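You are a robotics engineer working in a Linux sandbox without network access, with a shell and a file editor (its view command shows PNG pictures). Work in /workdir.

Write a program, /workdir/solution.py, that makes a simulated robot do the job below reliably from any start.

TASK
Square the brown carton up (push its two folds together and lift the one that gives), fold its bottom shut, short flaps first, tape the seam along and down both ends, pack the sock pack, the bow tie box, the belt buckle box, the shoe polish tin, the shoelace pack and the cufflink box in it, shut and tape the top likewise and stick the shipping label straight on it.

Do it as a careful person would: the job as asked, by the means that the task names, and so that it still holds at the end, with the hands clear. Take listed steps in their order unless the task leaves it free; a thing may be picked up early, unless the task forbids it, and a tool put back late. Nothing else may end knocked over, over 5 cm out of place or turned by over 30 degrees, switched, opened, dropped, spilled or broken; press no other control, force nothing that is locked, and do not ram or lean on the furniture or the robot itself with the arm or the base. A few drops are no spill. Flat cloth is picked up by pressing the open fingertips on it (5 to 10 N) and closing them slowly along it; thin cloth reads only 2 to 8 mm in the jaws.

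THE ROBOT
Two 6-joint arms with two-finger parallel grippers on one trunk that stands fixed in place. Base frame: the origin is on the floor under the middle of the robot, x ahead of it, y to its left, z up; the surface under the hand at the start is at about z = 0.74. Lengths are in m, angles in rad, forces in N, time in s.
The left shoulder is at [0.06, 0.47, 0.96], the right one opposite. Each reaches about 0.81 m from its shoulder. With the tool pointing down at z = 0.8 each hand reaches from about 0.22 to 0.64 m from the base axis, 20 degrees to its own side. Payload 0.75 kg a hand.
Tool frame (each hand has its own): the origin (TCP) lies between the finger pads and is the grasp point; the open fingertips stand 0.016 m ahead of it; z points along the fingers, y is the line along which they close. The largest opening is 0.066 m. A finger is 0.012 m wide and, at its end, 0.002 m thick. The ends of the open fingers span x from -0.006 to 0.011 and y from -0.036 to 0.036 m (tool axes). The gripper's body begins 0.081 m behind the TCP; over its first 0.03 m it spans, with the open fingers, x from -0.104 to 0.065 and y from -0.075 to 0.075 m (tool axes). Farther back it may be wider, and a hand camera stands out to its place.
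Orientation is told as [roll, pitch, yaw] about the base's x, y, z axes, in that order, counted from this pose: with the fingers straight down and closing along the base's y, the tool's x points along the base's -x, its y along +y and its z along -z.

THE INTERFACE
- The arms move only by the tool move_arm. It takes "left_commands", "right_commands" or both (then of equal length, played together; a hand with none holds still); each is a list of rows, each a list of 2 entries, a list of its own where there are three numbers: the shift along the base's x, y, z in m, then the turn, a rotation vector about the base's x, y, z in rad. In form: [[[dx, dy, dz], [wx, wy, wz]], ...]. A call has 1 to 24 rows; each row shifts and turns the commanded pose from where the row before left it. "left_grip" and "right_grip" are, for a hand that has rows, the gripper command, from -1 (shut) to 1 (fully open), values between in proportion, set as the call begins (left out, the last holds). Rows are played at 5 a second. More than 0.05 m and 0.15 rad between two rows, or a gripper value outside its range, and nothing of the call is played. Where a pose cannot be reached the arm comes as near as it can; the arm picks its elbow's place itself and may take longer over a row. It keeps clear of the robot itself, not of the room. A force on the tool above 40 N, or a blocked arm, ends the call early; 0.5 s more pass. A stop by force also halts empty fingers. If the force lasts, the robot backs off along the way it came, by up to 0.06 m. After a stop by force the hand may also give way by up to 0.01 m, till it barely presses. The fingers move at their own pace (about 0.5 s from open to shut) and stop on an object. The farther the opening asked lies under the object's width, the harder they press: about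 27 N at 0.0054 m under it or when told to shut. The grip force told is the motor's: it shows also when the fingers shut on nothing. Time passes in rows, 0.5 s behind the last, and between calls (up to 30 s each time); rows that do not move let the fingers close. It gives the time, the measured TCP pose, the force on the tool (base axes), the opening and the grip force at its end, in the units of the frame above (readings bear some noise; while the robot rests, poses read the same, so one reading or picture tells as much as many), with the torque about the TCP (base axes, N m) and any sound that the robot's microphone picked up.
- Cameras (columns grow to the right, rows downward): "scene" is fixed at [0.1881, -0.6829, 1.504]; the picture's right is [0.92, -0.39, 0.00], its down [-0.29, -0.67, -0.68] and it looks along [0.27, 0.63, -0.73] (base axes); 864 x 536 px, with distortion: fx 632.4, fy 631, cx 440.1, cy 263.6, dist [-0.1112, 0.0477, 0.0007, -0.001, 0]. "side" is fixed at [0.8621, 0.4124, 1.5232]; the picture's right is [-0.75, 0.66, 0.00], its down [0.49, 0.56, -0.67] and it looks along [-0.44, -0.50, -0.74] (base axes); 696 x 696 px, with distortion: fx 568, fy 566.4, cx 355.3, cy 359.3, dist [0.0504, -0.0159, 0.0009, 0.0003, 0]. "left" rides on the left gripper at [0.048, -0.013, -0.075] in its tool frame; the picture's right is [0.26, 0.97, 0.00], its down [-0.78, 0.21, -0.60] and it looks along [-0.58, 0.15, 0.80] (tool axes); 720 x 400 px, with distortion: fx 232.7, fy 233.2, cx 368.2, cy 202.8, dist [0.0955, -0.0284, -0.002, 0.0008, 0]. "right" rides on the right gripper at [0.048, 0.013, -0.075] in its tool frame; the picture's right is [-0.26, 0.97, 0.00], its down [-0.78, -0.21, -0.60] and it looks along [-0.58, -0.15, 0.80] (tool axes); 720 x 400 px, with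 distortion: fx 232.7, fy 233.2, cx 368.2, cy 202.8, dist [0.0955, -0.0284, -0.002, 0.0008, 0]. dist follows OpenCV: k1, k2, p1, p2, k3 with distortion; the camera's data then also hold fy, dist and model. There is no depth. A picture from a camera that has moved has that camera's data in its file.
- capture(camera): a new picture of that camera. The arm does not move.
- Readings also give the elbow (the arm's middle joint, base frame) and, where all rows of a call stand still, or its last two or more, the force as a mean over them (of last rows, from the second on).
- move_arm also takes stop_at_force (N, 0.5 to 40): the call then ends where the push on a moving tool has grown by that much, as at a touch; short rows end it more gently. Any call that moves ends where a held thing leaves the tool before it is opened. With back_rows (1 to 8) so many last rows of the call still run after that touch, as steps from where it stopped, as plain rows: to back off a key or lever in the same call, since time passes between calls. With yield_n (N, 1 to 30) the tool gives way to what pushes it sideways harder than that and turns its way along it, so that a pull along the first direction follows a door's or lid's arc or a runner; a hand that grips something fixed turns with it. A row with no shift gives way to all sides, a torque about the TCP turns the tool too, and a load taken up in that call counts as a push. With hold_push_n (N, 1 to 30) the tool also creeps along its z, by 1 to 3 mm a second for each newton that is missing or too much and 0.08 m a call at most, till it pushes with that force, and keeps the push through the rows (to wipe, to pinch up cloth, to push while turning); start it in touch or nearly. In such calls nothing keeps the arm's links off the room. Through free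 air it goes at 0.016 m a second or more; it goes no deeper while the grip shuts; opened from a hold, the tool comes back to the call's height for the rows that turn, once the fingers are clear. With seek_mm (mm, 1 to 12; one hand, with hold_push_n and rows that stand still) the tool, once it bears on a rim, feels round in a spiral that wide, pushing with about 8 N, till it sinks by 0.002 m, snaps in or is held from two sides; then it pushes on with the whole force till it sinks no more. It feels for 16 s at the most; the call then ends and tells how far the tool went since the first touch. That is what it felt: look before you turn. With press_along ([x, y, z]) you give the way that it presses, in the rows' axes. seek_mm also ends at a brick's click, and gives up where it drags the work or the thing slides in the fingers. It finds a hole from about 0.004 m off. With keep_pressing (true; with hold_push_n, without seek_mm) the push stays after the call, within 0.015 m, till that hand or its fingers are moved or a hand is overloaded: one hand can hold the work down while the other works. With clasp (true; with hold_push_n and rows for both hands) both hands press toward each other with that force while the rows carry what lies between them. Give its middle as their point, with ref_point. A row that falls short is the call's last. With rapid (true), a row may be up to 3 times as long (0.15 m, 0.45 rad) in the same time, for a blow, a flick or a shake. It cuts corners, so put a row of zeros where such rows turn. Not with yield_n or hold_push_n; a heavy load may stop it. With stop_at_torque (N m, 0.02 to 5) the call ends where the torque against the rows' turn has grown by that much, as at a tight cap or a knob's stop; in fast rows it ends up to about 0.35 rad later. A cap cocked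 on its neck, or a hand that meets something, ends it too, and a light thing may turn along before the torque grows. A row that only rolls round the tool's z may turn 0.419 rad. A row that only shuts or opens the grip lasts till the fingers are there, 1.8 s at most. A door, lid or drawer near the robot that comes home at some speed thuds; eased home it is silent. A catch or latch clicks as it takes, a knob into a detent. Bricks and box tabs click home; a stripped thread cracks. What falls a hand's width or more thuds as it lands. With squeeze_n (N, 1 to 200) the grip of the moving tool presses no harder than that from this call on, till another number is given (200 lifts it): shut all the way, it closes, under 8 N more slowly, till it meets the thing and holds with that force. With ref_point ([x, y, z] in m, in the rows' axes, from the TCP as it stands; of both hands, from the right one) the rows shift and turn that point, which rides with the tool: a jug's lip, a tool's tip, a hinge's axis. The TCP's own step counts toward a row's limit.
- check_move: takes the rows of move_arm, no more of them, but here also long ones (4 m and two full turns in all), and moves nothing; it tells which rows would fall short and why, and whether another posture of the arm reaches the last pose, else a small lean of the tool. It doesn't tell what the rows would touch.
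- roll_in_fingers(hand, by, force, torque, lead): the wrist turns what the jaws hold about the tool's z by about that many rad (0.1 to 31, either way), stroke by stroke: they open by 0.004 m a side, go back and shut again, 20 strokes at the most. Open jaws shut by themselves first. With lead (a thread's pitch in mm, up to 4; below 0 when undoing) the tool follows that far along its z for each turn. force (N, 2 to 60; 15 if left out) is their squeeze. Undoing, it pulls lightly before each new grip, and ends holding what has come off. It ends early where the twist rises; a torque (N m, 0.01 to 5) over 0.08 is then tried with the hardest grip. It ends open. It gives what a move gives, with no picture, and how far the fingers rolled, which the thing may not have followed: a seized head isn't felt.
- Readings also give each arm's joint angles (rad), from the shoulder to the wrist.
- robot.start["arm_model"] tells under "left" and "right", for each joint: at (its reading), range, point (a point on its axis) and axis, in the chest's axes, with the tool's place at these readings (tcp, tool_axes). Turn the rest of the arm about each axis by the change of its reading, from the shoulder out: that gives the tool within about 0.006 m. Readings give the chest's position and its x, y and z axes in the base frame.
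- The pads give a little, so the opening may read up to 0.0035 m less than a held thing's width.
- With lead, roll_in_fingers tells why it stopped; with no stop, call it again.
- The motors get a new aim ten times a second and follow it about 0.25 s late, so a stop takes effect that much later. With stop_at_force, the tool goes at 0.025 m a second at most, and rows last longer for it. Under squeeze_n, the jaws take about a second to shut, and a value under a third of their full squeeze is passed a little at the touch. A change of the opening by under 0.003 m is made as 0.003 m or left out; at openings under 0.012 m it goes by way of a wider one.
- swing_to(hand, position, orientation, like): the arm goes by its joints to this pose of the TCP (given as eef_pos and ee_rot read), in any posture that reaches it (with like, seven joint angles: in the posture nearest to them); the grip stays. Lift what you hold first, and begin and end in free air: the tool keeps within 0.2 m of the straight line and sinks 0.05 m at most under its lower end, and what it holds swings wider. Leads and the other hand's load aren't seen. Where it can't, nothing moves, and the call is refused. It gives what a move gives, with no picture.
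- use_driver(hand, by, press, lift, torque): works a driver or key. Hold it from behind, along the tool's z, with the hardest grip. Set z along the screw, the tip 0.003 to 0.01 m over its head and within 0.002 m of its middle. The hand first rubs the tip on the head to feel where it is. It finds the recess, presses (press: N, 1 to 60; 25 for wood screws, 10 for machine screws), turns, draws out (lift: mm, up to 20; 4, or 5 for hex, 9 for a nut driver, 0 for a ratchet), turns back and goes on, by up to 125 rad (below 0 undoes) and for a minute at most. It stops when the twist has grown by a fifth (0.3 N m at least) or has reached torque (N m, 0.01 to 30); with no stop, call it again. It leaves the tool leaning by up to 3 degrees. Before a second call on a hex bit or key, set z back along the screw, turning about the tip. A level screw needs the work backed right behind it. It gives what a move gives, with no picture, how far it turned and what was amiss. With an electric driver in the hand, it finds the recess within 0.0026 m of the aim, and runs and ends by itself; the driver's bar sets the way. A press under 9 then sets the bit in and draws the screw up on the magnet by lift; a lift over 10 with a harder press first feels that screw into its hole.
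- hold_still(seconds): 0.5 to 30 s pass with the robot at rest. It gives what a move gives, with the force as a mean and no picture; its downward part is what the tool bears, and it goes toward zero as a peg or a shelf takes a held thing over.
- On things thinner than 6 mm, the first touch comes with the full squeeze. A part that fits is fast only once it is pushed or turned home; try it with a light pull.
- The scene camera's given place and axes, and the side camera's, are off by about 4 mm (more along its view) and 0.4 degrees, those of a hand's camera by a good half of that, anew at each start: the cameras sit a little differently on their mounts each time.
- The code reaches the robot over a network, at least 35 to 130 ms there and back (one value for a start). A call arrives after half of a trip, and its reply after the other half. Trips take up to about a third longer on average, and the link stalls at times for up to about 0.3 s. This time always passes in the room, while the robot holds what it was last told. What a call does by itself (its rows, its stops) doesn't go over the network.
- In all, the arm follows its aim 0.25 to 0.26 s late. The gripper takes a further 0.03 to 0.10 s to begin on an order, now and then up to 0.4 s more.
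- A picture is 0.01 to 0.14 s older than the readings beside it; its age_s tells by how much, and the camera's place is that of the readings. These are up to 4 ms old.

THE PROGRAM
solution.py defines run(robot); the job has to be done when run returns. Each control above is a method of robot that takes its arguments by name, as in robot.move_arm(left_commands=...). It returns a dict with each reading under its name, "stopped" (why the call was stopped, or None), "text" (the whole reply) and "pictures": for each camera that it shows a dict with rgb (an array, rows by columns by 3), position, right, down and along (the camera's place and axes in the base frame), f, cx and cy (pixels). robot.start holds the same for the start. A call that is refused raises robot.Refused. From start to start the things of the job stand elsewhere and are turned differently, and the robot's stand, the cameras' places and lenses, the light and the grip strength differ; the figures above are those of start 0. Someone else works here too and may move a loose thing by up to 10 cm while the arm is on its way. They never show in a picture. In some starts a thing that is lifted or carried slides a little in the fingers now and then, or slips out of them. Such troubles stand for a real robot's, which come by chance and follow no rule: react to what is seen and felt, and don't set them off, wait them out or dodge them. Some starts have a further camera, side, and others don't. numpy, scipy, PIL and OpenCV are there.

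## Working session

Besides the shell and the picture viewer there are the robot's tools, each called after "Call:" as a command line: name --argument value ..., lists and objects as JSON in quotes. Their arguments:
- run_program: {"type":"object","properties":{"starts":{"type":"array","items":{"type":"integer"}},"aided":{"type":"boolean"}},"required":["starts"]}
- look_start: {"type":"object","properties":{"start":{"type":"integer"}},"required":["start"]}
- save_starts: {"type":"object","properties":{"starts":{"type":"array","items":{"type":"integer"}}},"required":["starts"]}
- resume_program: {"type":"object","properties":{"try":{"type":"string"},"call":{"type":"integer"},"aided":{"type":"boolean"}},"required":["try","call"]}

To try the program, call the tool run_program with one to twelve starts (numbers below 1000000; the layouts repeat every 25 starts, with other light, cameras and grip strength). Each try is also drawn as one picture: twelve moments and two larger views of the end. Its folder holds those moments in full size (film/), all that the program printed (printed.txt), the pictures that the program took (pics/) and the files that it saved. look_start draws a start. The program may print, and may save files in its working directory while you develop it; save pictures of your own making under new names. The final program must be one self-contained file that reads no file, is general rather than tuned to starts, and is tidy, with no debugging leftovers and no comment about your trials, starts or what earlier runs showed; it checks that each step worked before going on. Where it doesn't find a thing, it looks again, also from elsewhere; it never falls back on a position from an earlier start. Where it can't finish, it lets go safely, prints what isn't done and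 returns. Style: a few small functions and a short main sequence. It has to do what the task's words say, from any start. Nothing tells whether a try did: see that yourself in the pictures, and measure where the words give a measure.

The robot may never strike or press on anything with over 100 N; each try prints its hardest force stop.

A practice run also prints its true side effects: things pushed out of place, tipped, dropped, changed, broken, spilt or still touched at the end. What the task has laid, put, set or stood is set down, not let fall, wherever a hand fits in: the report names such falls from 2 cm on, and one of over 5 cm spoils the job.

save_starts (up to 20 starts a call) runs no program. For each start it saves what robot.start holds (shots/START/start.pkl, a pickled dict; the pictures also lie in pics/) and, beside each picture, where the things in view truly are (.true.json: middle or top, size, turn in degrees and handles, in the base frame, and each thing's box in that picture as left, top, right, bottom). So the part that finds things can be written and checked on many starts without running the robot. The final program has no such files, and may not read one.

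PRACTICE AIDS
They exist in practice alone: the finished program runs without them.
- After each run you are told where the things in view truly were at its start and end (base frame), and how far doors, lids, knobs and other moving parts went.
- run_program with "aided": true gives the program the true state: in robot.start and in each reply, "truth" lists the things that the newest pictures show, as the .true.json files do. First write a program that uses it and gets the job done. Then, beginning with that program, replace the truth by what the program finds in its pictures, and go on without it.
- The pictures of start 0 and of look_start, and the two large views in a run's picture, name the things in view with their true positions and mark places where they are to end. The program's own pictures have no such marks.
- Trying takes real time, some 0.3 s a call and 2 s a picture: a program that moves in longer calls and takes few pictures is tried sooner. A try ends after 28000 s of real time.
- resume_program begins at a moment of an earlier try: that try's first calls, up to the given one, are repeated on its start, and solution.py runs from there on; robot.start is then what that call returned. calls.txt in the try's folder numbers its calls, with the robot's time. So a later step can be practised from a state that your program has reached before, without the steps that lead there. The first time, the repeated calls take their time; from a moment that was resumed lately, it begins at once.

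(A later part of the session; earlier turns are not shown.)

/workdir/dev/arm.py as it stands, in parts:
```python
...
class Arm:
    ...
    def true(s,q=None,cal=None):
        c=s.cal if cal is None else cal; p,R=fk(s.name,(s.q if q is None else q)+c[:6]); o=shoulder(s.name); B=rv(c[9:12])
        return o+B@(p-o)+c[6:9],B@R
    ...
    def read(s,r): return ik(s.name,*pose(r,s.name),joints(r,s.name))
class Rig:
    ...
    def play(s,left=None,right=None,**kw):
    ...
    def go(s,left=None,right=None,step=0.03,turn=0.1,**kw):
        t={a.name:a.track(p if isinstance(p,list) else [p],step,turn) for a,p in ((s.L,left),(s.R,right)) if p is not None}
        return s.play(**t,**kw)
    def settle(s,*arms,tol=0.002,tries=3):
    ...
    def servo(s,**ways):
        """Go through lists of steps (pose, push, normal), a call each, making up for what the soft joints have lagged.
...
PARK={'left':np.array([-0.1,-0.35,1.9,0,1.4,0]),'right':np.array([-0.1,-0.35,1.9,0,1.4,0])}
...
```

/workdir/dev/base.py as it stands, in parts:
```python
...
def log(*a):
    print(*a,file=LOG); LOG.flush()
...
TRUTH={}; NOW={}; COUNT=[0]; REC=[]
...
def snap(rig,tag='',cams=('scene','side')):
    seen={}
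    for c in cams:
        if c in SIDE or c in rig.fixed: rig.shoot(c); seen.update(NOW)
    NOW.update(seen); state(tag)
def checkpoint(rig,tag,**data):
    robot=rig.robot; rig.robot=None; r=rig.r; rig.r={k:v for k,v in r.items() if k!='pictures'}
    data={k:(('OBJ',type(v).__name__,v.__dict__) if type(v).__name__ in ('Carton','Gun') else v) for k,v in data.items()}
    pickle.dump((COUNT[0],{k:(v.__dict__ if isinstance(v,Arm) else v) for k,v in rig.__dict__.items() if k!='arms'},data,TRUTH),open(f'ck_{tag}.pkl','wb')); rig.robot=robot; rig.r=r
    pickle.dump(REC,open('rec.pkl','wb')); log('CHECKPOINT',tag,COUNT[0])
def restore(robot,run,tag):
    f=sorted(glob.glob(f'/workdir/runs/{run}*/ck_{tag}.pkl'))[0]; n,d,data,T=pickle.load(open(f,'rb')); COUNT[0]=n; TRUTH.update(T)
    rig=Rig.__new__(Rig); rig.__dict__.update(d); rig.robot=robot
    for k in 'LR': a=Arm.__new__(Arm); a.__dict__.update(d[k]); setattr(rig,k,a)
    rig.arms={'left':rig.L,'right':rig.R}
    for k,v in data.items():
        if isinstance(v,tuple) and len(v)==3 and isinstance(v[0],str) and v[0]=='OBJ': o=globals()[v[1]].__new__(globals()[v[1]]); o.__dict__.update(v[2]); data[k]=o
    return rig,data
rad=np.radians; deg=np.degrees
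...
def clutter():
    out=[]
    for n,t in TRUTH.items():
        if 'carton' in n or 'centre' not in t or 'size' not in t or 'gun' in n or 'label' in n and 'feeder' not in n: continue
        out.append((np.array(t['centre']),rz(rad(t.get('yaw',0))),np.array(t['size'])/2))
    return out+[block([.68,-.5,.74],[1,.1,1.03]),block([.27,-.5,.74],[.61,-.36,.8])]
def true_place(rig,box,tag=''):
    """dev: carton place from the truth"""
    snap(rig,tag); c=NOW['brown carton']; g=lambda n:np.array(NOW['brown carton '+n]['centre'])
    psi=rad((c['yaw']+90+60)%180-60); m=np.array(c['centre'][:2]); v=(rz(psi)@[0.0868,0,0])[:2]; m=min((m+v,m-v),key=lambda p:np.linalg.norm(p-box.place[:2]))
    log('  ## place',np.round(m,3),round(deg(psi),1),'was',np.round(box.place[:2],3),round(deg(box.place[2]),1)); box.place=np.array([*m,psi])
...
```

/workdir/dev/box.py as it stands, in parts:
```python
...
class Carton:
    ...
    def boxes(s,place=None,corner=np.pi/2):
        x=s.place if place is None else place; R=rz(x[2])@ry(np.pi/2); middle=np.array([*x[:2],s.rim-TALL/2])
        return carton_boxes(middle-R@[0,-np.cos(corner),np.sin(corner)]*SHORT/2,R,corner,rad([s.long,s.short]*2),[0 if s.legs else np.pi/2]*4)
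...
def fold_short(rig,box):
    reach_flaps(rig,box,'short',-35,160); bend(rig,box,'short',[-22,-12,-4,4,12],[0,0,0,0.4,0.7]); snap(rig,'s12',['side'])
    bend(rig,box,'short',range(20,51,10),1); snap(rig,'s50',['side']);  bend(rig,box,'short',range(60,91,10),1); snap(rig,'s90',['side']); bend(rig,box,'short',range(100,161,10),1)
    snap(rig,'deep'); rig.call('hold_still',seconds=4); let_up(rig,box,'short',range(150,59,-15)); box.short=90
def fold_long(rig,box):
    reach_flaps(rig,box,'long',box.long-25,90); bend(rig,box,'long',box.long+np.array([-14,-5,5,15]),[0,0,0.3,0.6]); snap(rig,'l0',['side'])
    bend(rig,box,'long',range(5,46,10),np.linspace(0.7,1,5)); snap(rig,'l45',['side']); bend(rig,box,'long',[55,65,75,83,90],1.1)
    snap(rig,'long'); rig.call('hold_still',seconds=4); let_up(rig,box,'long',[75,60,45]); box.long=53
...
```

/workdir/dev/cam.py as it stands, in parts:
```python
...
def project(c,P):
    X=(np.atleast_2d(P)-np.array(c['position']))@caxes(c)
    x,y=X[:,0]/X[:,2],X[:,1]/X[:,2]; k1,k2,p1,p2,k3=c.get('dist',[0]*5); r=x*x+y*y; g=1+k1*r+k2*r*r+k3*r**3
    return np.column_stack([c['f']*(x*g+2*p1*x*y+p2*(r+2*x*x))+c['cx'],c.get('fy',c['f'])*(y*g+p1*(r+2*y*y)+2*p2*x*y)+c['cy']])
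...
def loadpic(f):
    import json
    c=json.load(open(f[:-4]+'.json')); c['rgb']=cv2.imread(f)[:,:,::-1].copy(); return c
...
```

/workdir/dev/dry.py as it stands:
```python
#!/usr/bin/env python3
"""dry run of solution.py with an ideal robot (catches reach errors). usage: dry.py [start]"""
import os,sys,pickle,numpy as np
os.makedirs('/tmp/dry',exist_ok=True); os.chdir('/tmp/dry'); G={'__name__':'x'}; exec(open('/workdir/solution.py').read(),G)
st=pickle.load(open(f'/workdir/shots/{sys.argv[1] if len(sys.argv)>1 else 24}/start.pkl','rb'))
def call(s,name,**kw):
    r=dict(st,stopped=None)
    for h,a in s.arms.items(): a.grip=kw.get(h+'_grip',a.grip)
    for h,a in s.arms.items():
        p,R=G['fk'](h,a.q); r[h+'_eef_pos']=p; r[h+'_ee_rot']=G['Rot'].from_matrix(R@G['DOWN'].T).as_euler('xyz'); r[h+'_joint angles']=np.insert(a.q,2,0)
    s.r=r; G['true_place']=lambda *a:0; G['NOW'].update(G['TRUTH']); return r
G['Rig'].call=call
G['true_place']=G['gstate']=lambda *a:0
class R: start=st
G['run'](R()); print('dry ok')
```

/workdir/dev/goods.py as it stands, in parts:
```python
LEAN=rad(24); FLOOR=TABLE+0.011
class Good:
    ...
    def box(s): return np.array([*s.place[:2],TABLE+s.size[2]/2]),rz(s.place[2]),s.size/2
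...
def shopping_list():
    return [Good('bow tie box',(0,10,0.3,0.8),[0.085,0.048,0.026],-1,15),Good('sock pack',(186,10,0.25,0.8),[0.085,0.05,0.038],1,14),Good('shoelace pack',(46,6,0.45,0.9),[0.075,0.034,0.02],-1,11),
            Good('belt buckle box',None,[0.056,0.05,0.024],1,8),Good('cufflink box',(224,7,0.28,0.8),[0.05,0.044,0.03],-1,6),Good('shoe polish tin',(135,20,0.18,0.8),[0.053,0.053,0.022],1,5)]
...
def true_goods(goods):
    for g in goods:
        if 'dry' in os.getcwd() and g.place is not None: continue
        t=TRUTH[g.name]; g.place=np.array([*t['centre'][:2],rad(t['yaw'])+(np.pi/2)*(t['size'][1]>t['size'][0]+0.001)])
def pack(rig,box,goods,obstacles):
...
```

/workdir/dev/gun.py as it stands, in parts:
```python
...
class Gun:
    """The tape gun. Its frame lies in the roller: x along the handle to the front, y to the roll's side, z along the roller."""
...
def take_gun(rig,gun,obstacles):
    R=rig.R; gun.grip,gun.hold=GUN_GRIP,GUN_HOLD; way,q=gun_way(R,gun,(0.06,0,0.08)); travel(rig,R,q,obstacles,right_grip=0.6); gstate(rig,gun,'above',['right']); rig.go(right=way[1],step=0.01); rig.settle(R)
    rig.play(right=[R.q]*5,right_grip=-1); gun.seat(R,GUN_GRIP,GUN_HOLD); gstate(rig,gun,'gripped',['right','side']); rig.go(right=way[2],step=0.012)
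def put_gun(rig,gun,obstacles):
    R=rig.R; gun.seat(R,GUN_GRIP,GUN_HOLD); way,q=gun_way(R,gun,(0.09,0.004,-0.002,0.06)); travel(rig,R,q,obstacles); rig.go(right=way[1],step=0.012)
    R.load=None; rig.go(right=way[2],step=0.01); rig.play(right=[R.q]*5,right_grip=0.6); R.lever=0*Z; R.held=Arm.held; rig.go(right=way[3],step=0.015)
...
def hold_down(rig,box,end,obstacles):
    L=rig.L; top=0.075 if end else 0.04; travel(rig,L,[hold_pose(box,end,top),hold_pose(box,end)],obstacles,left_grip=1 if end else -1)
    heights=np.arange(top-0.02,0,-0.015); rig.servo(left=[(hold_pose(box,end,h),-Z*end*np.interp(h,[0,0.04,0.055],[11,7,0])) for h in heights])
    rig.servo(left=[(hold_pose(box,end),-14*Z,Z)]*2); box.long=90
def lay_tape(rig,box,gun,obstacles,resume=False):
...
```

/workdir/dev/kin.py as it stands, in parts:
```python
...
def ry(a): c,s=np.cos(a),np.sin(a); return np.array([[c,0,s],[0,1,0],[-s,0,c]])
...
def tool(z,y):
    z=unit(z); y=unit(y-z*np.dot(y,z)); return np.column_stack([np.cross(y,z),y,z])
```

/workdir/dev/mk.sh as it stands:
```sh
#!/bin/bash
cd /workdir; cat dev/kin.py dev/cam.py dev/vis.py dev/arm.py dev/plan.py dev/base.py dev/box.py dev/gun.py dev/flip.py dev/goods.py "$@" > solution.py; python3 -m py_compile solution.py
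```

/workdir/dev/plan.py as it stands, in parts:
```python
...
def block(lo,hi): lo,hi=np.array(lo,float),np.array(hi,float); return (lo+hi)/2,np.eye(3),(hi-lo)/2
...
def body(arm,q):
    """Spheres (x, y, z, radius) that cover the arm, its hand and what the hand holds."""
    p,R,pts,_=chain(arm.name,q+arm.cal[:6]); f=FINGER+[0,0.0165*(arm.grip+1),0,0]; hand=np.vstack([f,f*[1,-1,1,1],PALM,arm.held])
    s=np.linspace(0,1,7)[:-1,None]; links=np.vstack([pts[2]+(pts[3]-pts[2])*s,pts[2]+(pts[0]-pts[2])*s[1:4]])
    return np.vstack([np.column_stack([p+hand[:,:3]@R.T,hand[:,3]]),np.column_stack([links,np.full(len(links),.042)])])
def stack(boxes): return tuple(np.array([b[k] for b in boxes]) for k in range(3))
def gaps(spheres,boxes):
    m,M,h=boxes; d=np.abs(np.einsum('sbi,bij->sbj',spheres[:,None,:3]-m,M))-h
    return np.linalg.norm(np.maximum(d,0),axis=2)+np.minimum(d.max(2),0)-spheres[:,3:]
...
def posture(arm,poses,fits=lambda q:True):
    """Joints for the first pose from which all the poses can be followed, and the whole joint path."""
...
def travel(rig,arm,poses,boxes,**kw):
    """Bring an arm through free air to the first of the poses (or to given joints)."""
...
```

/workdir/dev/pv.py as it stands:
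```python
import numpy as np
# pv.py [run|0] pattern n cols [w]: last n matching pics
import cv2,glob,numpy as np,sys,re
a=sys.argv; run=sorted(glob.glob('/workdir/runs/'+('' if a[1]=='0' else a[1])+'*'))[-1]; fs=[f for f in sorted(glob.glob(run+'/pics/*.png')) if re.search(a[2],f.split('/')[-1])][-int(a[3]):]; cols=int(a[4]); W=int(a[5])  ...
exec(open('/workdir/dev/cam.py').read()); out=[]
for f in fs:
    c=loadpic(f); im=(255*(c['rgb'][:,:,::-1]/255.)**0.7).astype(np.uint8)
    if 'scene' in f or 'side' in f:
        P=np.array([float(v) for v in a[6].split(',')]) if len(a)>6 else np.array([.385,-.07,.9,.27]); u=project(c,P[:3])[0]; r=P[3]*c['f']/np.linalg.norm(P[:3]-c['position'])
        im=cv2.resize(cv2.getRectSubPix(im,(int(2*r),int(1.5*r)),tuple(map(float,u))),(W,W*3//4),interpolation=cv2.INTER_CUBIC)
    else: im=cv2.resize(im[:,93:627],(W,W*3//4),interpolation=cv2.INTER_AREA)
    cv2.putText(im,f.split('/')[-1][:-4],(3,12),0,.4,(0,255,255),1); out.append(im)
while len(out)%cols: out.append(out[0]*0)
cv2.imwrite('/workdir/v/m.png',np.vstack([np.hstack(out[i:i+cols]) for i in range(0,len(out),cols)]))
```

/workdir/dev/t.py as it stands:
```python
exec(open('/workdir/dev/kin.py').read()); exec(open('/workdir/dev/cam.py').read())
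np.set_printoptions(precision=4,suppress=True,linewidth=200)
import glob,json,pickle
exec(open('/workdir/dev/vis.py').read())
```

```bash
cd /workdir; sed -i 's/FLOOR=TABLE+0.011/FLOOR=TABLE+0.009/' dev/goods.py
cat > dev/f5.py <<'E'
def run(robot):
    rig,d=restore(robot,'061','spread'); L,R=rig.L,rig.R; box=d['box']; goods=shopping_list(); true_goods(goods)
    for g in goods: TRUTH.pop(g.name,0)
    fixed=clutter()+[block([.531,.185,.812],[.65,.265,.818])]
    pack(rig,box,goods,fixed); travel(rig,L,PARK['left'],box.boxes()); true_place(rig,box,'packed'); checkpoint(rig,'packed',box=box)
    fold_short(rig,box); true_place(rig,box,'short'); checkpoint(rig,'short',box=box)
    fold_long(rig,box); true_place(rig,box,'open'); checkpoint(rig,'open',box=box)
    travel(rig,R,PARK['right'],box.boxes()); hold_down(rig,box,True,box.boxes()); true_place(rig,box,'hold')
    gun=Gun((0.587,-0.481,0.769),rad(5)); take_gun(rig,gun,box.boxes()); lay_tape(rig,box,gun,box.boxes())
    travel(rig,L,PARK['left'],box.boxes()); put_gun(rig,gun,box.boxes()); travel(rig,R,PARK['right'],box.boxes()); true_place(rig,box,'done'); checkpoint(rig,'sealed',box=box,gun=gun)
E
python3 - <<'E'
import pickle
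n,d,data,T=pickle.load(open('/workdir/runs/061_start24/ck_spread.pkl','rb'))
for k,v in T.items():
    if 'flap' in k or 'wall' in k: continue
    print(k,{a:b for a,b in v.items() if a not in('name','box')})
E
dev/mk.sh dev/f5.py; time python3 dev/dry.py
```

```text
brown carton {'centre': [0.433, -0.001, 0.795], 'size': [0.24, 0.106, 0.004], 'yaw': -35.0, 'tilt': 90, 'foot_top_z': [0.742, 0.848]}
brown carton inside {'top': [0.384, -0.073, 0.748], 'size': [0.228, 0.158], 'yaw': -35.0}
shipping label {'centre': [0.59, 0.225, 0.815], 'size': [0.076, 0.114, 0.0], 'yaw': -90.0, 'tilt': 0, 'foot_top_z': [0.814, 0.816]}
small sail {'centre': [0.355, 0.381, 0.779], 'size': [0.041, 0.096, 0.043], 'yaw': -90.0, 'tilt': 0, 'foot_top_z': [0.758, 0.801]}
blue tape gun {'centre': [0.441, -0.438, 0.769], 'size': [0.307, 0.125, 0.058], 'yaw': 9.0, 'tilt': 0, 'foot_top_z': [0.74, 0.798], 'handles': [[0.351, -0.47, 0.769]]}
sail stand {'centre': [0.355, 0.435, 0.77], 'size': [0.17, 0.06, 0.06], 'yaw': -90.0, 'tilt': 0, 'foot_top_z': [0.74, 0.8]}
topmast {'centre': [0.49, 0.475, 0.783], 'size': [0.028, 0.028, 0.087], 'yaw': -90.0, 'tilt': 0, 'foot_top_z': [0.74, 0.827]}
model cannon {'centre': [0.306, 0.632, 0.751], 'size': [0.016, 0.032, 0.022], 'yaw': -115.0, 'tilt': 0, 'foot_top_z': [0.74, 0.762]}
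label feeder {'centre': [0.616, 0.225, 0.777], 'size': [0.12, 0.118, 0.075], 'yaw': -90.0, 'tilt': 0, 'foot_top_z': [0.74, 0.815]}
sock pack {'centre': [0.289, 0.184, 0.759], 'size': [0.085, 0.05, 0.038], 'yaw': 62.0, 'tilt': 0, 'foot_top_z': [0.74, 0.778]}
bow tie box {'centre': [0.507, 0.163, 0.753], 'size': [0.085, 0.048, 0.026], 'yaw': 92.0, 'tilt': 0, 'foot_top_z': [0.74, 0.766]}
belt buckle box {'centre': [0.39, 0.277, 0.752], 'size': [0.056, 0.05, 0.024], 'yaw': -87.0, 'tilt': 0, 'foot_top_z': [0.74, 0.764]}
shoe polish tin {'centre': [0.467, 0.264, 0.751], 'size': [0.053, 0.053, 0.022], 'yaw': 97.0, 'tilt': 0, 'foot_top_z': [0.74, 0.762]}
shoelace pack {'centre': [0.603, 0.117, 0.75], 'size': [0.075, 0.034, 0.02], 'yaw': -2.0, 'tilt': 0, 'foot_top_z': [0.74, 0.76]}
cufflink box {'centre': [0.305, 0.275, 0.755], 'size': [0.05, 0.044, 0.03], 'yaw': -95.0, 'tilt': 0, 'foot_top_z': [0.74, 0.77]}
dry ok
real	0m2.414s
user	0m2.365s
sys	0m0.128s
```

Call:
resume_program --try "061_start24" --call 372 --aided true

```text
start 24: the program ran to its end; ended at 948 s after 324 calls; force stops 0; side effects: none; picture: runs/062_start24/film.png
truly, at the start (base frame, m): brown carton middle [0.43, -0.035, 0.742], turned -90.0 degrees; sock pack middle [0.289, 0.184, 0.759], turned 62.0 degrees; brown carton inside top [0.383, -0.035, 0.828], turned -90.0 degrees; bow tie box middle [0.507, 0.162, 0.753], turned 92.0 degrees; belt buckle box middle [0.39, 0.277, 0.752], turned -87.0 degrees; shoe polish tin middle [0.467, 0.264, 0.751], turned 97.0 degrees; shoelace pack middle [0.601, 0.116, 0.75], turned -1.0 degrees; cufflink box middle [0.305, 0.275, 0.755], turned -95.0 degrees; shipping label middle [0.59, 0.225, 0.815], turned -90.0 degrees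; small sail middle [0.355, 0.381, 0.779], turned -90.0 degrees; small sail middle [0.355, 0.436, 0.779], turned -90.0 degrees; topmast middle [0.49, 0.355, 0.783], turned -70.0 degrees; brown carton front bottom flap middle [0.334, -0.035, 0.742], turned to 0.0 degrees (shut 90.0, open 0.0); brown carton back bottom flap middle [0.334, -0.205, 0.752], turned to 0.0 degrees (shut 90.0, open 0.0); brown carton left bottom flap middle [0.338, 0.0, 0.749], turned to 0.0 degrees (shut 90.0, open 0.0); brown carton back wall middle [0.43, -0.205, 0.752], turned to 178.0 degrees (shut 90.0, open 0.0)
truly, at the end (base frame, m): brown carton middle [0.434, 0.0, 0.795], turned -34.0 degrees; shipping label middle [0.59, 0.225, 0.815], turned -90.0 degrees; small sail middle [0.355, 0.491, 0.779], turned -90.0 degrees; small sail middle [0.355, 0.436, 0.779], turned -90.0 degrees; small sail middle [0.355, 0.381, 0.779], turned -90.0 degrees; sail stand middle [0.355, 0.435, 0.77], turned -90.0 degrees; blue tape gun middle [0.451, -0.438, 0.769], turned 9.0 degrees; topmast middle [0.49, 0.475, 0.783], turned -90.0 degrees; model cannon middle [0.306, 0.632, 0.751], turned -115.0 degrees; topmast middle [0.49, 0.415, 0.783], turned -80.0 degrees; topmast middle [0.49, 0.355, 0.783], turned -70.0 degrees; lifeboat middle [0.305, 0.765, 0.748], turned -100.0 degrees; ship hull middle [0.5, 0.745, 0.791], turned -90.0 degrees
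truly, parts that move: brown carton front bottom flap turns from 90 (shut) to 0 (open) degrees: 0 at the start, 0 to 90.5 on the way, 90 at the end; brown carton back bottom flap turns from 90 (shut) to 0 (open) degrees: 0 at the start, 0 to 90.5 on the way, 90 at the end; brown carton left bottom flap turns from 90 (shut) to 0 (open) degrees: 0 at the start, 0 to 93 on the way, 89.9 at the end; brown carton back wall turns from 90 (shut) to 0 (open) degrees: 178 at the start, 90 to 178 on the way, 90 at the end; brown carton left wall turns from 90 (shut) to 0 (open) degrees: 90 at the start, 90 to 90 on the way, 90 at the end; brown carton right wall turns from 90 (shut) to 0 (open) degrees: 90 at the start, 90 to 90 on the way, 90 at the end; brown carton right top flap turns from 90 (shut) to 0 (open) degrees: 0 at the start, 0 to 157.9 on the way, 95.9 at the end; brown carton left top flap turns from 90 (shut) to 0 (open) degrees: 0.8 at the start, 0.8 to 162.1 on the way, 95.9 at the end
```

```bash
cd /workdir; grep -E '##|!!|CHECK' runs/062*/log.txt | cut -c1-230 | grep -v 'pried' | tail -60; python3 dev/pv.py 062 'side|scene' 12 4 400
```

```text
  ## 519 in ([0.433, 0.0, 0.795], -35.0, 90) inside [0.384, -0.072, 0.748] | wall 90 90 | bot . . . . | top -16.5 0.8 -16.1 0 | gun None
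## lies [('sock', array([38.,  4., 26.]), -34.0, 0), ('bow ', array([-35.,   5.,  20.]), -35.0, 0), ('belt', array([38., -1., 57.]), -34.0, 0), ('shoe', array([37., -2., 80.]), 25.0, 0), ('shoe', array([-30.,   2.,  43.]), -35.0, 
  ## 522 packed ([0.433, 0.0, 0.795], -35.0, 90) inside None | wall . . | bot . . . . | top . . . . | gun ([0.441, -0.438, 0.769], 9.0, 0, [[0.351, -0.47, 0.769]])
  ## place [ 0.383 -0.071] 55.0 was [ 0.384 -0.072] 55.0
CHECKPOINT packed 522
  ## 534 s12 ([0.433, 0.0, 0.795], -35.0, 90) inside None | wall 90 90 | bot . 90 . 90 | top -16.5 11.4 -16.1 13.1 | gun None
  ## 539 s50 ([0.434, -0.001, 0.795], -35.0, 90) inside None | wall 90 90 | bot . 90 . 89.9 | top -16.5 48.9 -16.1 52.3 | gun None
  ## 544 s90 ([0.434, -0.001, 0.795], -35.0, 90) inside None | wall 90 90 | bot . 89.9 . 89.9 | top -16.5 88.5 -16.1 86.8 | gun None
  ## 553 deep ([0.434, -0.001, 0.795], -35.0, 90) inside None | wall 90 90 | bot 90.2 89.9 90.1 89.9 | top . 162.1 . 157.5 | gun None
  ## 557 short ([0.434, -0.001, 0.795], -35.0, 90) inside None | wall 90 90 | bot 90.1 89.9 90.1 89.9 | top -16.5 96.1 -16 93.3 | gun None
  ## place [ 0.384 -0.072] 55.0 was [ 0.383 -0.071] 55.0
CHECKPOINT short 557
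  ## 569 l0 ([0.434, -0.001, 0.795], -35.0, 90) inside None | wall 90 90 | bot 90.1 . 90.1 89.9 | top -5.8 96 -6.5 93.3 | gun None
  ## 575 l45 ([0.434, -0.001, 0.795], -35.0, 90) inside None | wall 90 90 | bot 90.1 . 90.1 89.8 | top 39.1 96 43.9 93.3 | gun None
  ## 582 long ([0.433, -0.001, 0.795], -35.0, 90) inside None | wall 90 90 | bot 90.1 . 90 89.8 | top 90.5 96 90.5 93.2 | gun ([0.441, -0.438, 0.769], 9.0, 0, [[0.351, -0.47, 0.769]])
  ## 586 open ([0.433, -0.001, 0.795], -35.0, 90) inside None | wall 90 90 | bot 90.1 . 90 89.8 | top 51.8 96 51.6 93.2 | gun None
  ## place [ 0.383 -0.072] 55.0 was [ 0.384 -0.072] 55.0
CHECKPOINT open 586
  ## 599 hold ([0.433, -0.001, 0.795], -35.0, 90) inside None | wall 90 90 | bot 90 . 90 89.8 | top 90.4 96 90.6 94.8 | gun ([0.441, -0.438, 0.769], 9.0, 0, [[0.351, -0.47, 0.769]])
  ## place [ 0.383 -0.072] 55.0 was [ 0.383 -0.072] 55.0
## gun turn 4 [[-0.0522  0.1872  2.7517  2.8344  0.7136  0.0512]
  ## 603 above ([0.433, -0.001, 0.795], -35.0, 90) inside None | wall 90 90 | bot 90 . 90 89.8 | top 90.5 96 90.6 94.9 | gun ([0.441, -0.438, 0.769], 9.0, 0, [[0.351, -0.47, 0.769]])
  ## @@ above pivot 15.4 grip [-0.195  0.035  0.057] yaw -0.2
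  ## 608 gripped ([0.433, -0.001, 0.795], -35.0, 90) inside None | wall 90 90 | bot 90 . 90 89.7 | top 90.5 96 90.6 94.9 | gun ([0.441, -0.437, 0.769], 9.0, 0, [[0.352, -0.468, 0.769]])
  ## @@ gripped pivot -0.3 grip [-0.192  0.032 -0.003] yaw -0.6
  ## 616 ready ([0.433, -0.001, 0.795], -35.0, 90) inside None | wall 90 90 | bot 90 . 90 89.7 | top 90.5 96 90.6 95 | gun ([0.571, -0.191, 1.012], 78.0, 106, [[0.551, -0.209, 1.103]])
  ## @@ ready pivot 16.4 grip [-0.195  0.036 -0.003] yaw 1.3
CHECKPOINT ready 616
   !! ['heard: rip']
   !! ['heard: snap, rip']
   !! ['heard: rip']
  ## 634 wall ([0.433, -0.002, 0.795], -35.0, 90) inside None | wall 90 90 | bot . . . . | top 90.5 96 90.6 95 | gun ([0.531, -0.174, 1.008], 143.0, 90, [[0.526, -0.171, 1.103]])
  ## @@ wall pivot 16.0 grip [-0.197  0.035 -0.004] yaw 1.5
   !! ['heard: rip']
   !! ['heard: rip']
   !! ['heard: rip']
   !! ['heard: rip']
   !! ['heard: rip']
   !! ['heard: rip']
  ## 648 half ([0.433, -0.002, 0.795], -35.0, 90) inside None | wall 90 90 | bot . . . . | top 90.6 96 90.6 95.9 | gun ([0.401, -0.084, 1.002], -101.0, 90, [[0.388, -0.074, 1.096]])
  ## @@ half pivot 15.9 grip [-0.198  0.035 -0.003] yaw -0.4
   !! ['heard: rip']
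   !! ['heard: rip']
   !! ['heard: rip']
   !! ['heard: rip']
  ## 659 top ([0.433, -0.002, 0.795], -35.0, 90) inside None | wall . 90 | bot . . . . | top 90.6 95.9 90.5 . | gun ([0.207, 0.053, 0.967], -37.0, 89, [[0.133, 0.107, 0.991]])
  ## @@ top pivot 15.5 grip [-0.197  0.031  0.001] yaw 2.0
CHECKPOINT top 659
   !! ['heard: rip']
   !! ['heard: rip']
   !! ['heard: snap, rip']
  ## 676 down ([0.435, -0.003, 0.795], -35.0, 90) inside None | wall 90 90 | bot . . . . | top 90.6 95.9 90.4 95.9 | gun ([0.202, 0.059, 0.892], -35.0, 89, [[0.13, 0.11, 0.929]])
  ## @@ down pivot 16.0 grip [-0.198  0.031  0.001] yaw -5.8
   !! ['heard: snap']
  ## 682 cut ([0.434, 0.0, 0.795], -34.0, 90) inside None | wall 90 90 | bot . . . . | top 90.6 95.9 90.4 95.9 | gun ([0.119, -0.005, 0.93], -36.0, 90, [[0.047, 0.048, 0.961]])
  ## @@ cut pivot 16.6 grip [-0.198  0.031  0.002] yaw -3.6
## gun turn 4 [[-0.0715  0.1239  2.8029  2.8184  0.8377  0.0539]
  ## 696 done ([0.434, 0.0, 0.795], -34.0, 90) inside None | wall . . | bot . . . . | top . . . . | gun ([0.451, -0.438, 0.769], 9.0, 0, [[0.361, -0.47, 0.769]])
  ## place [ 0.385 -0.072] 56.0 was [ 0.383 -0.072] 55.0
CHECKPOINT sealed 696
```

View /workdir/v/m.png

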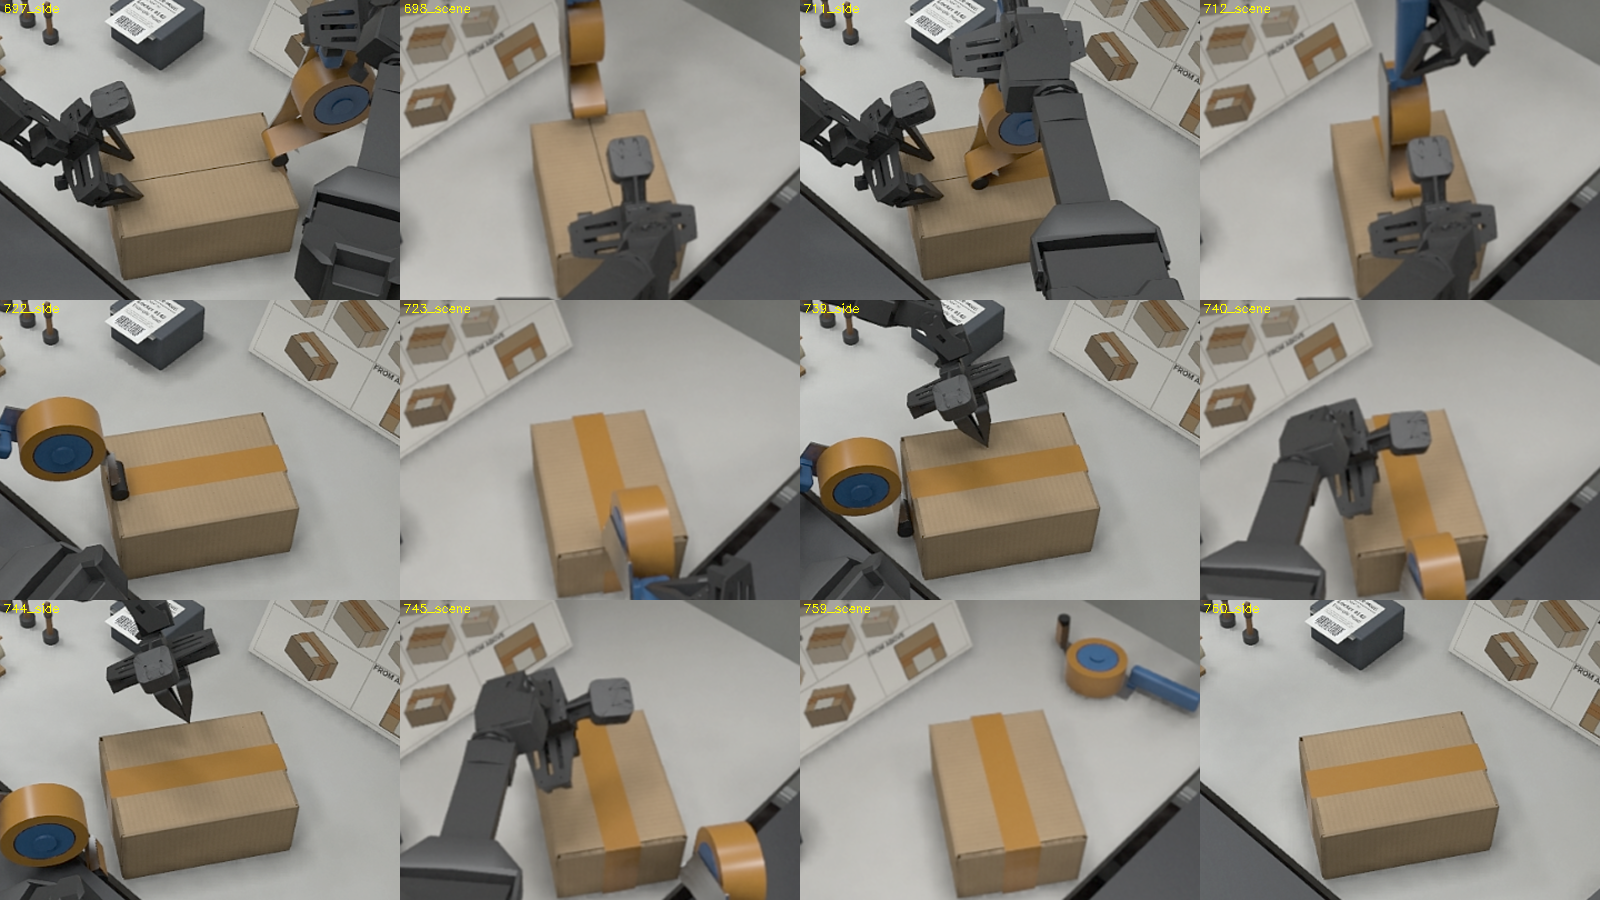

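```bash
cd /workdir
cat > /tmp/a.py <<'E'
import json,glob,numpy as np
for k in range(25):
    T={}
    for f in glob.glob(f'shots/{k}/pics/*.true.json'):
        for t in json.load(open(f))['things']: T[t['name']]=t
    l=T.get('shipping label'); f=T.get('label feeder'); c=T['brown carton']; g=T.get('blue tape gun')
    print(k,'label',l and (l['centre'][:2],l['yaw']+90),'carton',c['centre'][:2],c['yaw']+90,'gun',g and (g['centre'][:2],g['yaw']))
E
python3 /tmp/a.py; python3 - <<'E'
import sys; sys.argv=['']
exec(open('/workdir/dev/t.py').read())
c=loadpic('/workdir/runs/062_start24/pics/760_side.png'); u=project(c,[.6,.225,.8])[0]
im=cv2.getRectSubPix(c['rgb'][:,:,::-1].copy(),(200,150),tuple(map(float,u))); cv2.imwrite('/workdir/v/m.png',cv2.resize(im,None,fx=4,fy=4,interpolation=cv2.INTER_CUBIC))
E
```

```text
0 label ([0.64, 0.175], 0.0) carton [0.48, -0.085] 0.0 gun None
1 label ([0.649, 0.141], 8.0) carton [0.468, -0.1] 25.0 gun None
2 label ([0.593, 0.047], -7.0) carton [0.355, -0.232] 3.0 gun None
3 label ([0.628, 0.096], 10.0) carton [0.468, -0.167] 15.0 gun None
4 label ([0.635, 0.119], 15.0) carton [0.497, -0.168] -18.0 gun None
5 label ([0.62, 0.139], -3.0) carton [0.422, -0.145] 18.0 gun None
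6 label ([0.681, 0.146], 10.0) carton [0.386, -0.121] 11.0 gun None
7 label ([0.59, 0.125], 0.0) carton [0.43, -0.135] 0.0 gun None
8 label ([0.59, 0.125], 0.0) carton [0.43, -0.135] 0.0 gun None
9 label ([0.64, -0.085], 5.0) carton [0.574, -0.297] -2.0 gun None
10 label ([0.673, 0.154], 5.0) carton [0.418, -0.131] -3.0 gun None
11 label ([0.64, 0.175], 0.0) carton [0.48, -0.085] 0.0 gun None
12 label ([0.609, 0.135], -1.0) carton [0.343, -0.169] 20.0 gun None
13 label ([0.618, 0.166], -18.0) carton [0.428, -0.172] -20.0 gun None
14 label ([0.64, 0.125], 0.0) carton [0.48, -0.135] 0.0 gun None
15 label ([0.587, 0.196], -9.0) carton [0.368, -0.096] 13.0 gun None
16 label ([0.584, 0.16], 13.0) carton [0.494, -0.139] 5.0 gun None
17 label ([0.618, 0.115], 16.0) carton [0.379, -0.165] 5.0 gun None
18 label ([0.637, 0.109], 14.0) carton [0.452, -0.074] -11.0 gun None
19 label ([0.64, 0.075], 0.0) carton [0.537, -0.216] -3.0 gun None
20 label ([0.661, 0.182], 6.0) carton [0.456, -0.089] 4.0 gun None
21 label ([0.589, 0.131], 29.0) carton [0.431, -0.093] 3.0 gun None
22 label ([0.64, 0.175], 0.0) carton [0.48, -0.085] 0.0 gun None
23 label ([0.64, 0.175], 0.0) carton [0.48, -0.085] 0.0 gun None
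24 label ([0.59, 0.225], 0.0) carton [0.43, -0.035] 0.0 gun None
```

View /workdir/v/m.png

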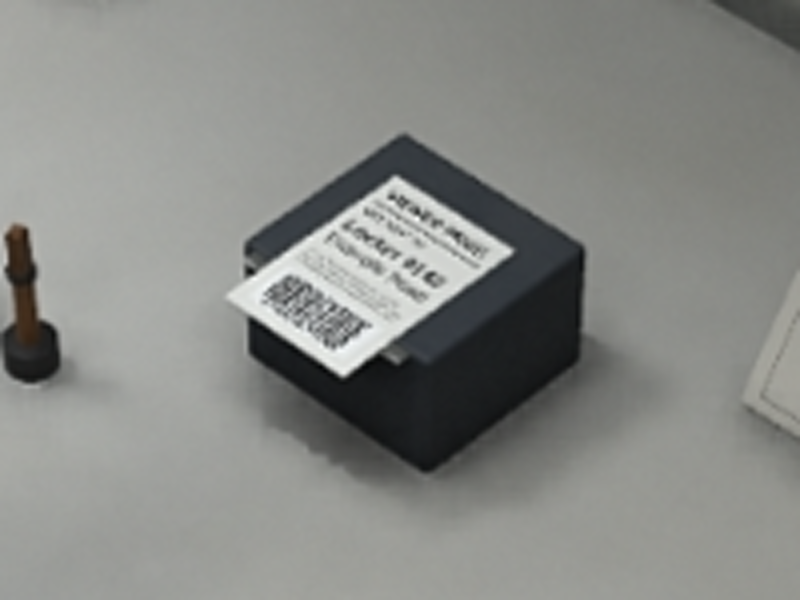

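```bash
cd /workdir; cat > dev/f6.py <<'E'
def run(robot):
    rig,d=restore(robot,'062','sealed'); L,R=rig.L,rig.R; box=d['box']
    for g in shopping_list(): TRUTH.pop(g.name,0)
    obs=clutter()+box.boxes(); edge=np.array([.533,.225,.815])
    def pinch(back,lift=0,flip=1,pitch=18):
        M=ry(rad(pitch))@tool(X,flip*Z); return edge+X*(0.014-back)+Z*lift-M@[0.0015,0,0.016],M
    for flip in (1,-1):
        L.grip=-0.3
        try: q=posture(L,[pinch(0.04,0,flip),pinch(0,0,flip),pinch(0.1,0.1,flip)]); log('##',flip,q[0],gaps(body(L,q[1]),stack(obs)).min())
        except Unreachable as e: log('##',flip,e)
    flip=1
    travel(rig,L,[pinch(0.04,0,flip),pinch(0,0,flip),pinch(0.1,0.1,flip)],obs+[block([.531,.185,.812],[.65,.265,.818])],left_grip=-0.3); rig.settle(L); snap(rig,'before',['side','left'])
    rig.servo(left=[(pinch(b,0,flip),0*Z) for b in (0.02,0)]); rig.settle(L); snap(rig,'at',['side','left'])
    rig.play(left=[L.q]*4,left_grip=-1); snap(rig,'shut',['side','left']); checkpoint(rig,'pinched',box=box)
    for b,h in ((0.01,0.002),(0.04,0.01),(0.1,0.03),(0.12,0.12)):
        rig.go(left=pinch(b,h,flip),step=0.01); snap(rig,'pull',['side','left']); log('##',NOW.get('shipping label'))
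    checkpoint(rig,'label',box=box)
E
dev/mk.sh dev/f6.py; python3 dev/dry.py; grep '## [-1]' /tmp/dry/log.txt | head -3
```

```text
dry ok
## 1 [ 0.7759  0.6637  2.0723  0.9418 -0.9489 -1.9296] 0.02463231263688032
## -1 [ 0.7698  0.6608  2.0807  0.9323 -0.9503  1.2191] 0.02463172387278251
```

Call:
resume_program --try "062_start24" --call 696 --aided true

```text
start 24: the program ran to its end; ended at 969 s after 28 calls; force stops 0; side effects: prize label is still touched; picture: runs/063_start24/film.png
truly, at the start (base frame, m): brown carton middle [0.43, -0.035, 0.742], turned -90.0 degrees; sock pack middle [0.289, 0.184, 0.759], turned 62.0 degrees; brown carton inside top [0.383, -0.035, 0.828], turned -90.0 degrees; bow tie box middle [0.507, 0.162, 0.753], turned 92.0 degrees; belt buckle box middle [0.39, 0.277, 0.752], turned -87.0 degrees; shoe polish tin middle [0.467, 0.264, 0.751], turned 97.0 degrees; shoelace pack middle [0.601, 0.116, 0.75], turned -1.0 degrees; cufflink box middle [0.305, 0.275, 0.755], turned -95.0 degrees; shipping label middle [0.59, 0.225, 0.815], turned -90.0 degrees; small sail middle [0.355, 0.381, 0.779], turned -90.0 degrees; small sail middle [0.355, 0.436, 0.779], turned -90.0 degrees; topmast middle [0.49, 0.355, 0.783], turned -70.0 degrees; brown carton front bottom flap middle [0.334, -0.035, 0.742], turned to 0.0 degrees (shut 90.0, open 0.0); brown carton back bottom flap middle [0.334, -0.205, 0.752], turned to 0.0 degrees (shut 90.0, open 0.0); brown carton left bottom flap middle [0.338, 0.0, 0.749], turned to 0.0 degrees (shut 90.0, open 0.0); brown carton back wall middle [0.43, -0.205, 0.752], turned to 178.0 degrees (shut 90.0, open 0.0)
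truly, at the end (base frame, m): brown carton middle [0.434, 0.0, 0.795], turned -34.0 degrees; shipping label middle [0.462, 0.224, 0.915], turned -90.0 degrees; small sail middle [0.355, 0.381, 0.779], turned -90.0 degrees; topmast middle [0.49, 0.355, 0.783], turned -70.0 degrees; small sail middle [0.355, 0.436, 0.779], turned -90.0 degrees; label feeder middle [0.616, 0.225, 0.777], turned -90.0 degrees; topmast middle [0.49, 0.415, 0.783], turned -80.0 degrees; brown carton front top flap middle [0.41, -0.036, 0.848], turned to 90.6 degrees (shut 90.0, open 0.0); brown carton left top flap middle [0.32, -0.027, 0.84], turned to 95.9 degrees (shut 90.0, open 0.0); sail stand middle [0.355, 0.435, 0.77], turned -90.0 degrees; brown carton left wall middle [0.284, -0.003, 0.795], turned to 90.0 degrees (shut 90.0, open 0.0); small sail middle [0.355, 0.491, 0.779], turned -90.0 degrees; topmast middle [0.49, 0.475, 0.783], turned -90.0 degrees; brown carton front bottom flap middle [0.41, -0.036, 0.742], turned to 90.0 degrees (shut 90.0, open 0.0); blue tape gun middle [0.451, -0.438, 0.769], turned 9.0 degrees; brown carton back top flap middle [0.36, -0.108, 0.848], turned to 90.4 degrees (shut 90.0, open 0.0)
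truly, parts that move: brown carton front bottom flap turns from 90 (shut) to 0 (open) degrees: 0 at the start, 0 to 90.4 on the way, 90 at the end; brown carton back bottom flap turns from 90 (shut) to 0 (open) degrees: 0 at the start, 0 to 90.3 on the way, 90 at the end; brown carton left bottom flap turns from 90 (shut) to 0 (open) degrees: 0 at the start, 0 to 93 on the way, 89.7 at the end; brown carton back wall turns from 90 (shut) to 0 (open) degrees: 178 at the start, 90 to 178 on the way, 90 at the end; brown carton front top flap turns from 90 (shut) to 0 (open) degrees: -16.5 at the start, -17.3 to 90.6 on the way, 90.6 at the end; brown carton right top flap turns from 90 (shut) to 0 (open) degrees: 0 at the start, 0 to 157.9 on the way, 95.9 at the end; brown carton left top flap turns from 90 (shut) to 0 (open) degrees: 0.8 at the start, 0.8 to 162.1 on the way, 95.9 at the end; brown carton back top flap turns from 90 (shut) to 0 (open) degrees: -15.8 at the start, -16.1 to 90.6 on the way, 90.4 at the end
```

```bash
cd /workdir; grep -E "## \{|!!|CHECK| l at" runs/063*/log.txt | cut -c1-200 | tail -22; python3 dev/pv.py 063 'side|left' 14 4 400 .53,.225,.84,.15
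```

```text
697 l at [0.344 0.502 1.069] err [-4  2 -2] felt [ 1.  -1.3  1.7] rot [ 2  5 12] w 0.023 q [-0.1  -0.36  1.92 -0.    1.4   0.01] F [1.5, 0.5, 1.2]
698 l at [0.492 0.292 0.967] err [-2  1 -1] felt [ 4.5 -2.2 -1.4] rot [1 5 1] w 0.023 q [ 0.33  0.04  2.03  0.38  0.35 -0.82] F [1.5, -0.3, 3.6]
699 l at [0.494 0.208 0.903] err [-2  2  0] felt [-285.6  194.3 -190.5] rot [6 0 0] w 0.023 q [ 0.61  0.3   2.12  0.63 -0.33 -1.35] F [1.7, 0.2, 2.5]
700 l at [0.445 0.189 0.854] err [-1  3  0] felt [ 2.2 -1.7 -2.1] rot [6 0 1] w 0.023 q [ 0.89  0.55  2.2   0.87 -1.   -1.87] F [1.9, -1.5, 3.4]
701 l at [0.491 0.229 0.822] err [-1  5  2] felt [ 1.  -1.5 -6.1] rot [ 6 -5  3] w 0.023 q [ 0.77  0.65  2.09  0.94 -0.96 -1.93] F [-4.9, 3.9, 4.6]
702 l at [0.491 0.221 0.82 ] err [-1 -3  0] felt [ 6.5 -3.5 -8.6] rot [ 3 -1 -2] w 0.023 q [ 0.78  0.67  2.07  0.95 -0.95 -1.94] F [-4.3, 5.5, 5.3]
703 l at [0.493 0.224 0.82 ] err [1 0 0] felt [-6.8  2.9  0.1] rot [-6  4 -6] w 0.023 q [ 0.77  0.66  2.07  0.93 -0.94 -1.92] F [4.1, -5.4, -7.1]
706 l at [0.513 0.223 0.821] err [ 1 -1  1] felt [-0.5  0.  -4. ] rot [-3  1 -5] w 0.023 q [ 0.74  0.68  2.01  0.91 -0.91 -1.95] F [-5.8, 5.0, 4.3]
707 l at [0.532 0.224 0.819] err [ 0  0 -1] felt [-6.4  2.8 -1.1] rot [-4  3 -4] w 0.023 q [ 0.7   0.71  1.95  0.9  -0.87 -1.97] F [-6.1, 4.8, 4.8]
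710 l at [0.534 0.223 0.824] err [2 0 4] felt [  7.3  -4.  -13.1] rot [  1 -15   8] w 0.0001 q [ 0.7   0.71  1.94  0.91 -0.89 -1.99] F [-11.7, 6.8, 7.6]
CHECKPOINT pinched 712
713 l at [0.522 0.224 0.824] err [0 1 2] felt [ 6.9 -3.8 -9.8] rot [-3 -6  9] w 0.0001 q [ 0.72  0.69  1.98  0.92 -0.9  -1.97] F [7.4, -4.6, -5.5]
## {'name': 'shipping label', 'centre': [0.579, 0.226, 0.821], 'size': [0.076, 0.114, 0.0], 'yaw': -90.0, 'tilt': 0, 'foot_top_z': [0.815, 0.827]}
716 l at [0.492 0.222 0.829] err [ 0 -1 -1] felt [ 2.6 -1.4 -6.5] rot [-1 -3  4] w 0.0001 q [ 0.78  0.64  2.07  0.96 -0.94 -1.95] F [6.7, -5.7, -8.1]
## {'name': 'shipping label', 'centre': [0.55, 0.224, 0.824], 'size': [0.076, 0.114, 0.0], 'yaw': -90.0, 'tilt': 8, 'foot_top_z': [0.815, 0.832]}
719 l at [0.432 0.223 0.85 ] err [0 0 0] felt [  1.8  -1.3 -10.4] rot [-4 -7  5] w 0.0001 q [ 0.91  0.52  2.25  1.08 -1.02 -1.93] F [5.1, -5.0, -6.2]
## {'name': 'shipping label', 'centre': [0.484, 0.225, 0.827], 'size': [0.076, 0.114, 0.0], 'yaw': -90.0, 'tilt': 30, 'foot_top_z': [0.801, 0.853]}
722 l at [0.411 0.223 0.94 ] err [-1 -1  0] felt [ 5.2 -3.5 -3.6] rot [-1  4  5] w 0.0001 q [ 0.97  0.2   2.29  1.3  -0.93 -2.26] F [4.4, -5.3, -5.5]
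## {'name': 'shipping label', 'centre': [0.462, 0.224, 0.915], 'size': [0.076, 0.114, 0.0], 'yaw': -90.0, 'tilt': 33, 'foot_top_z': [0.887, 0.943]}
CHECKPOINT label 724
```

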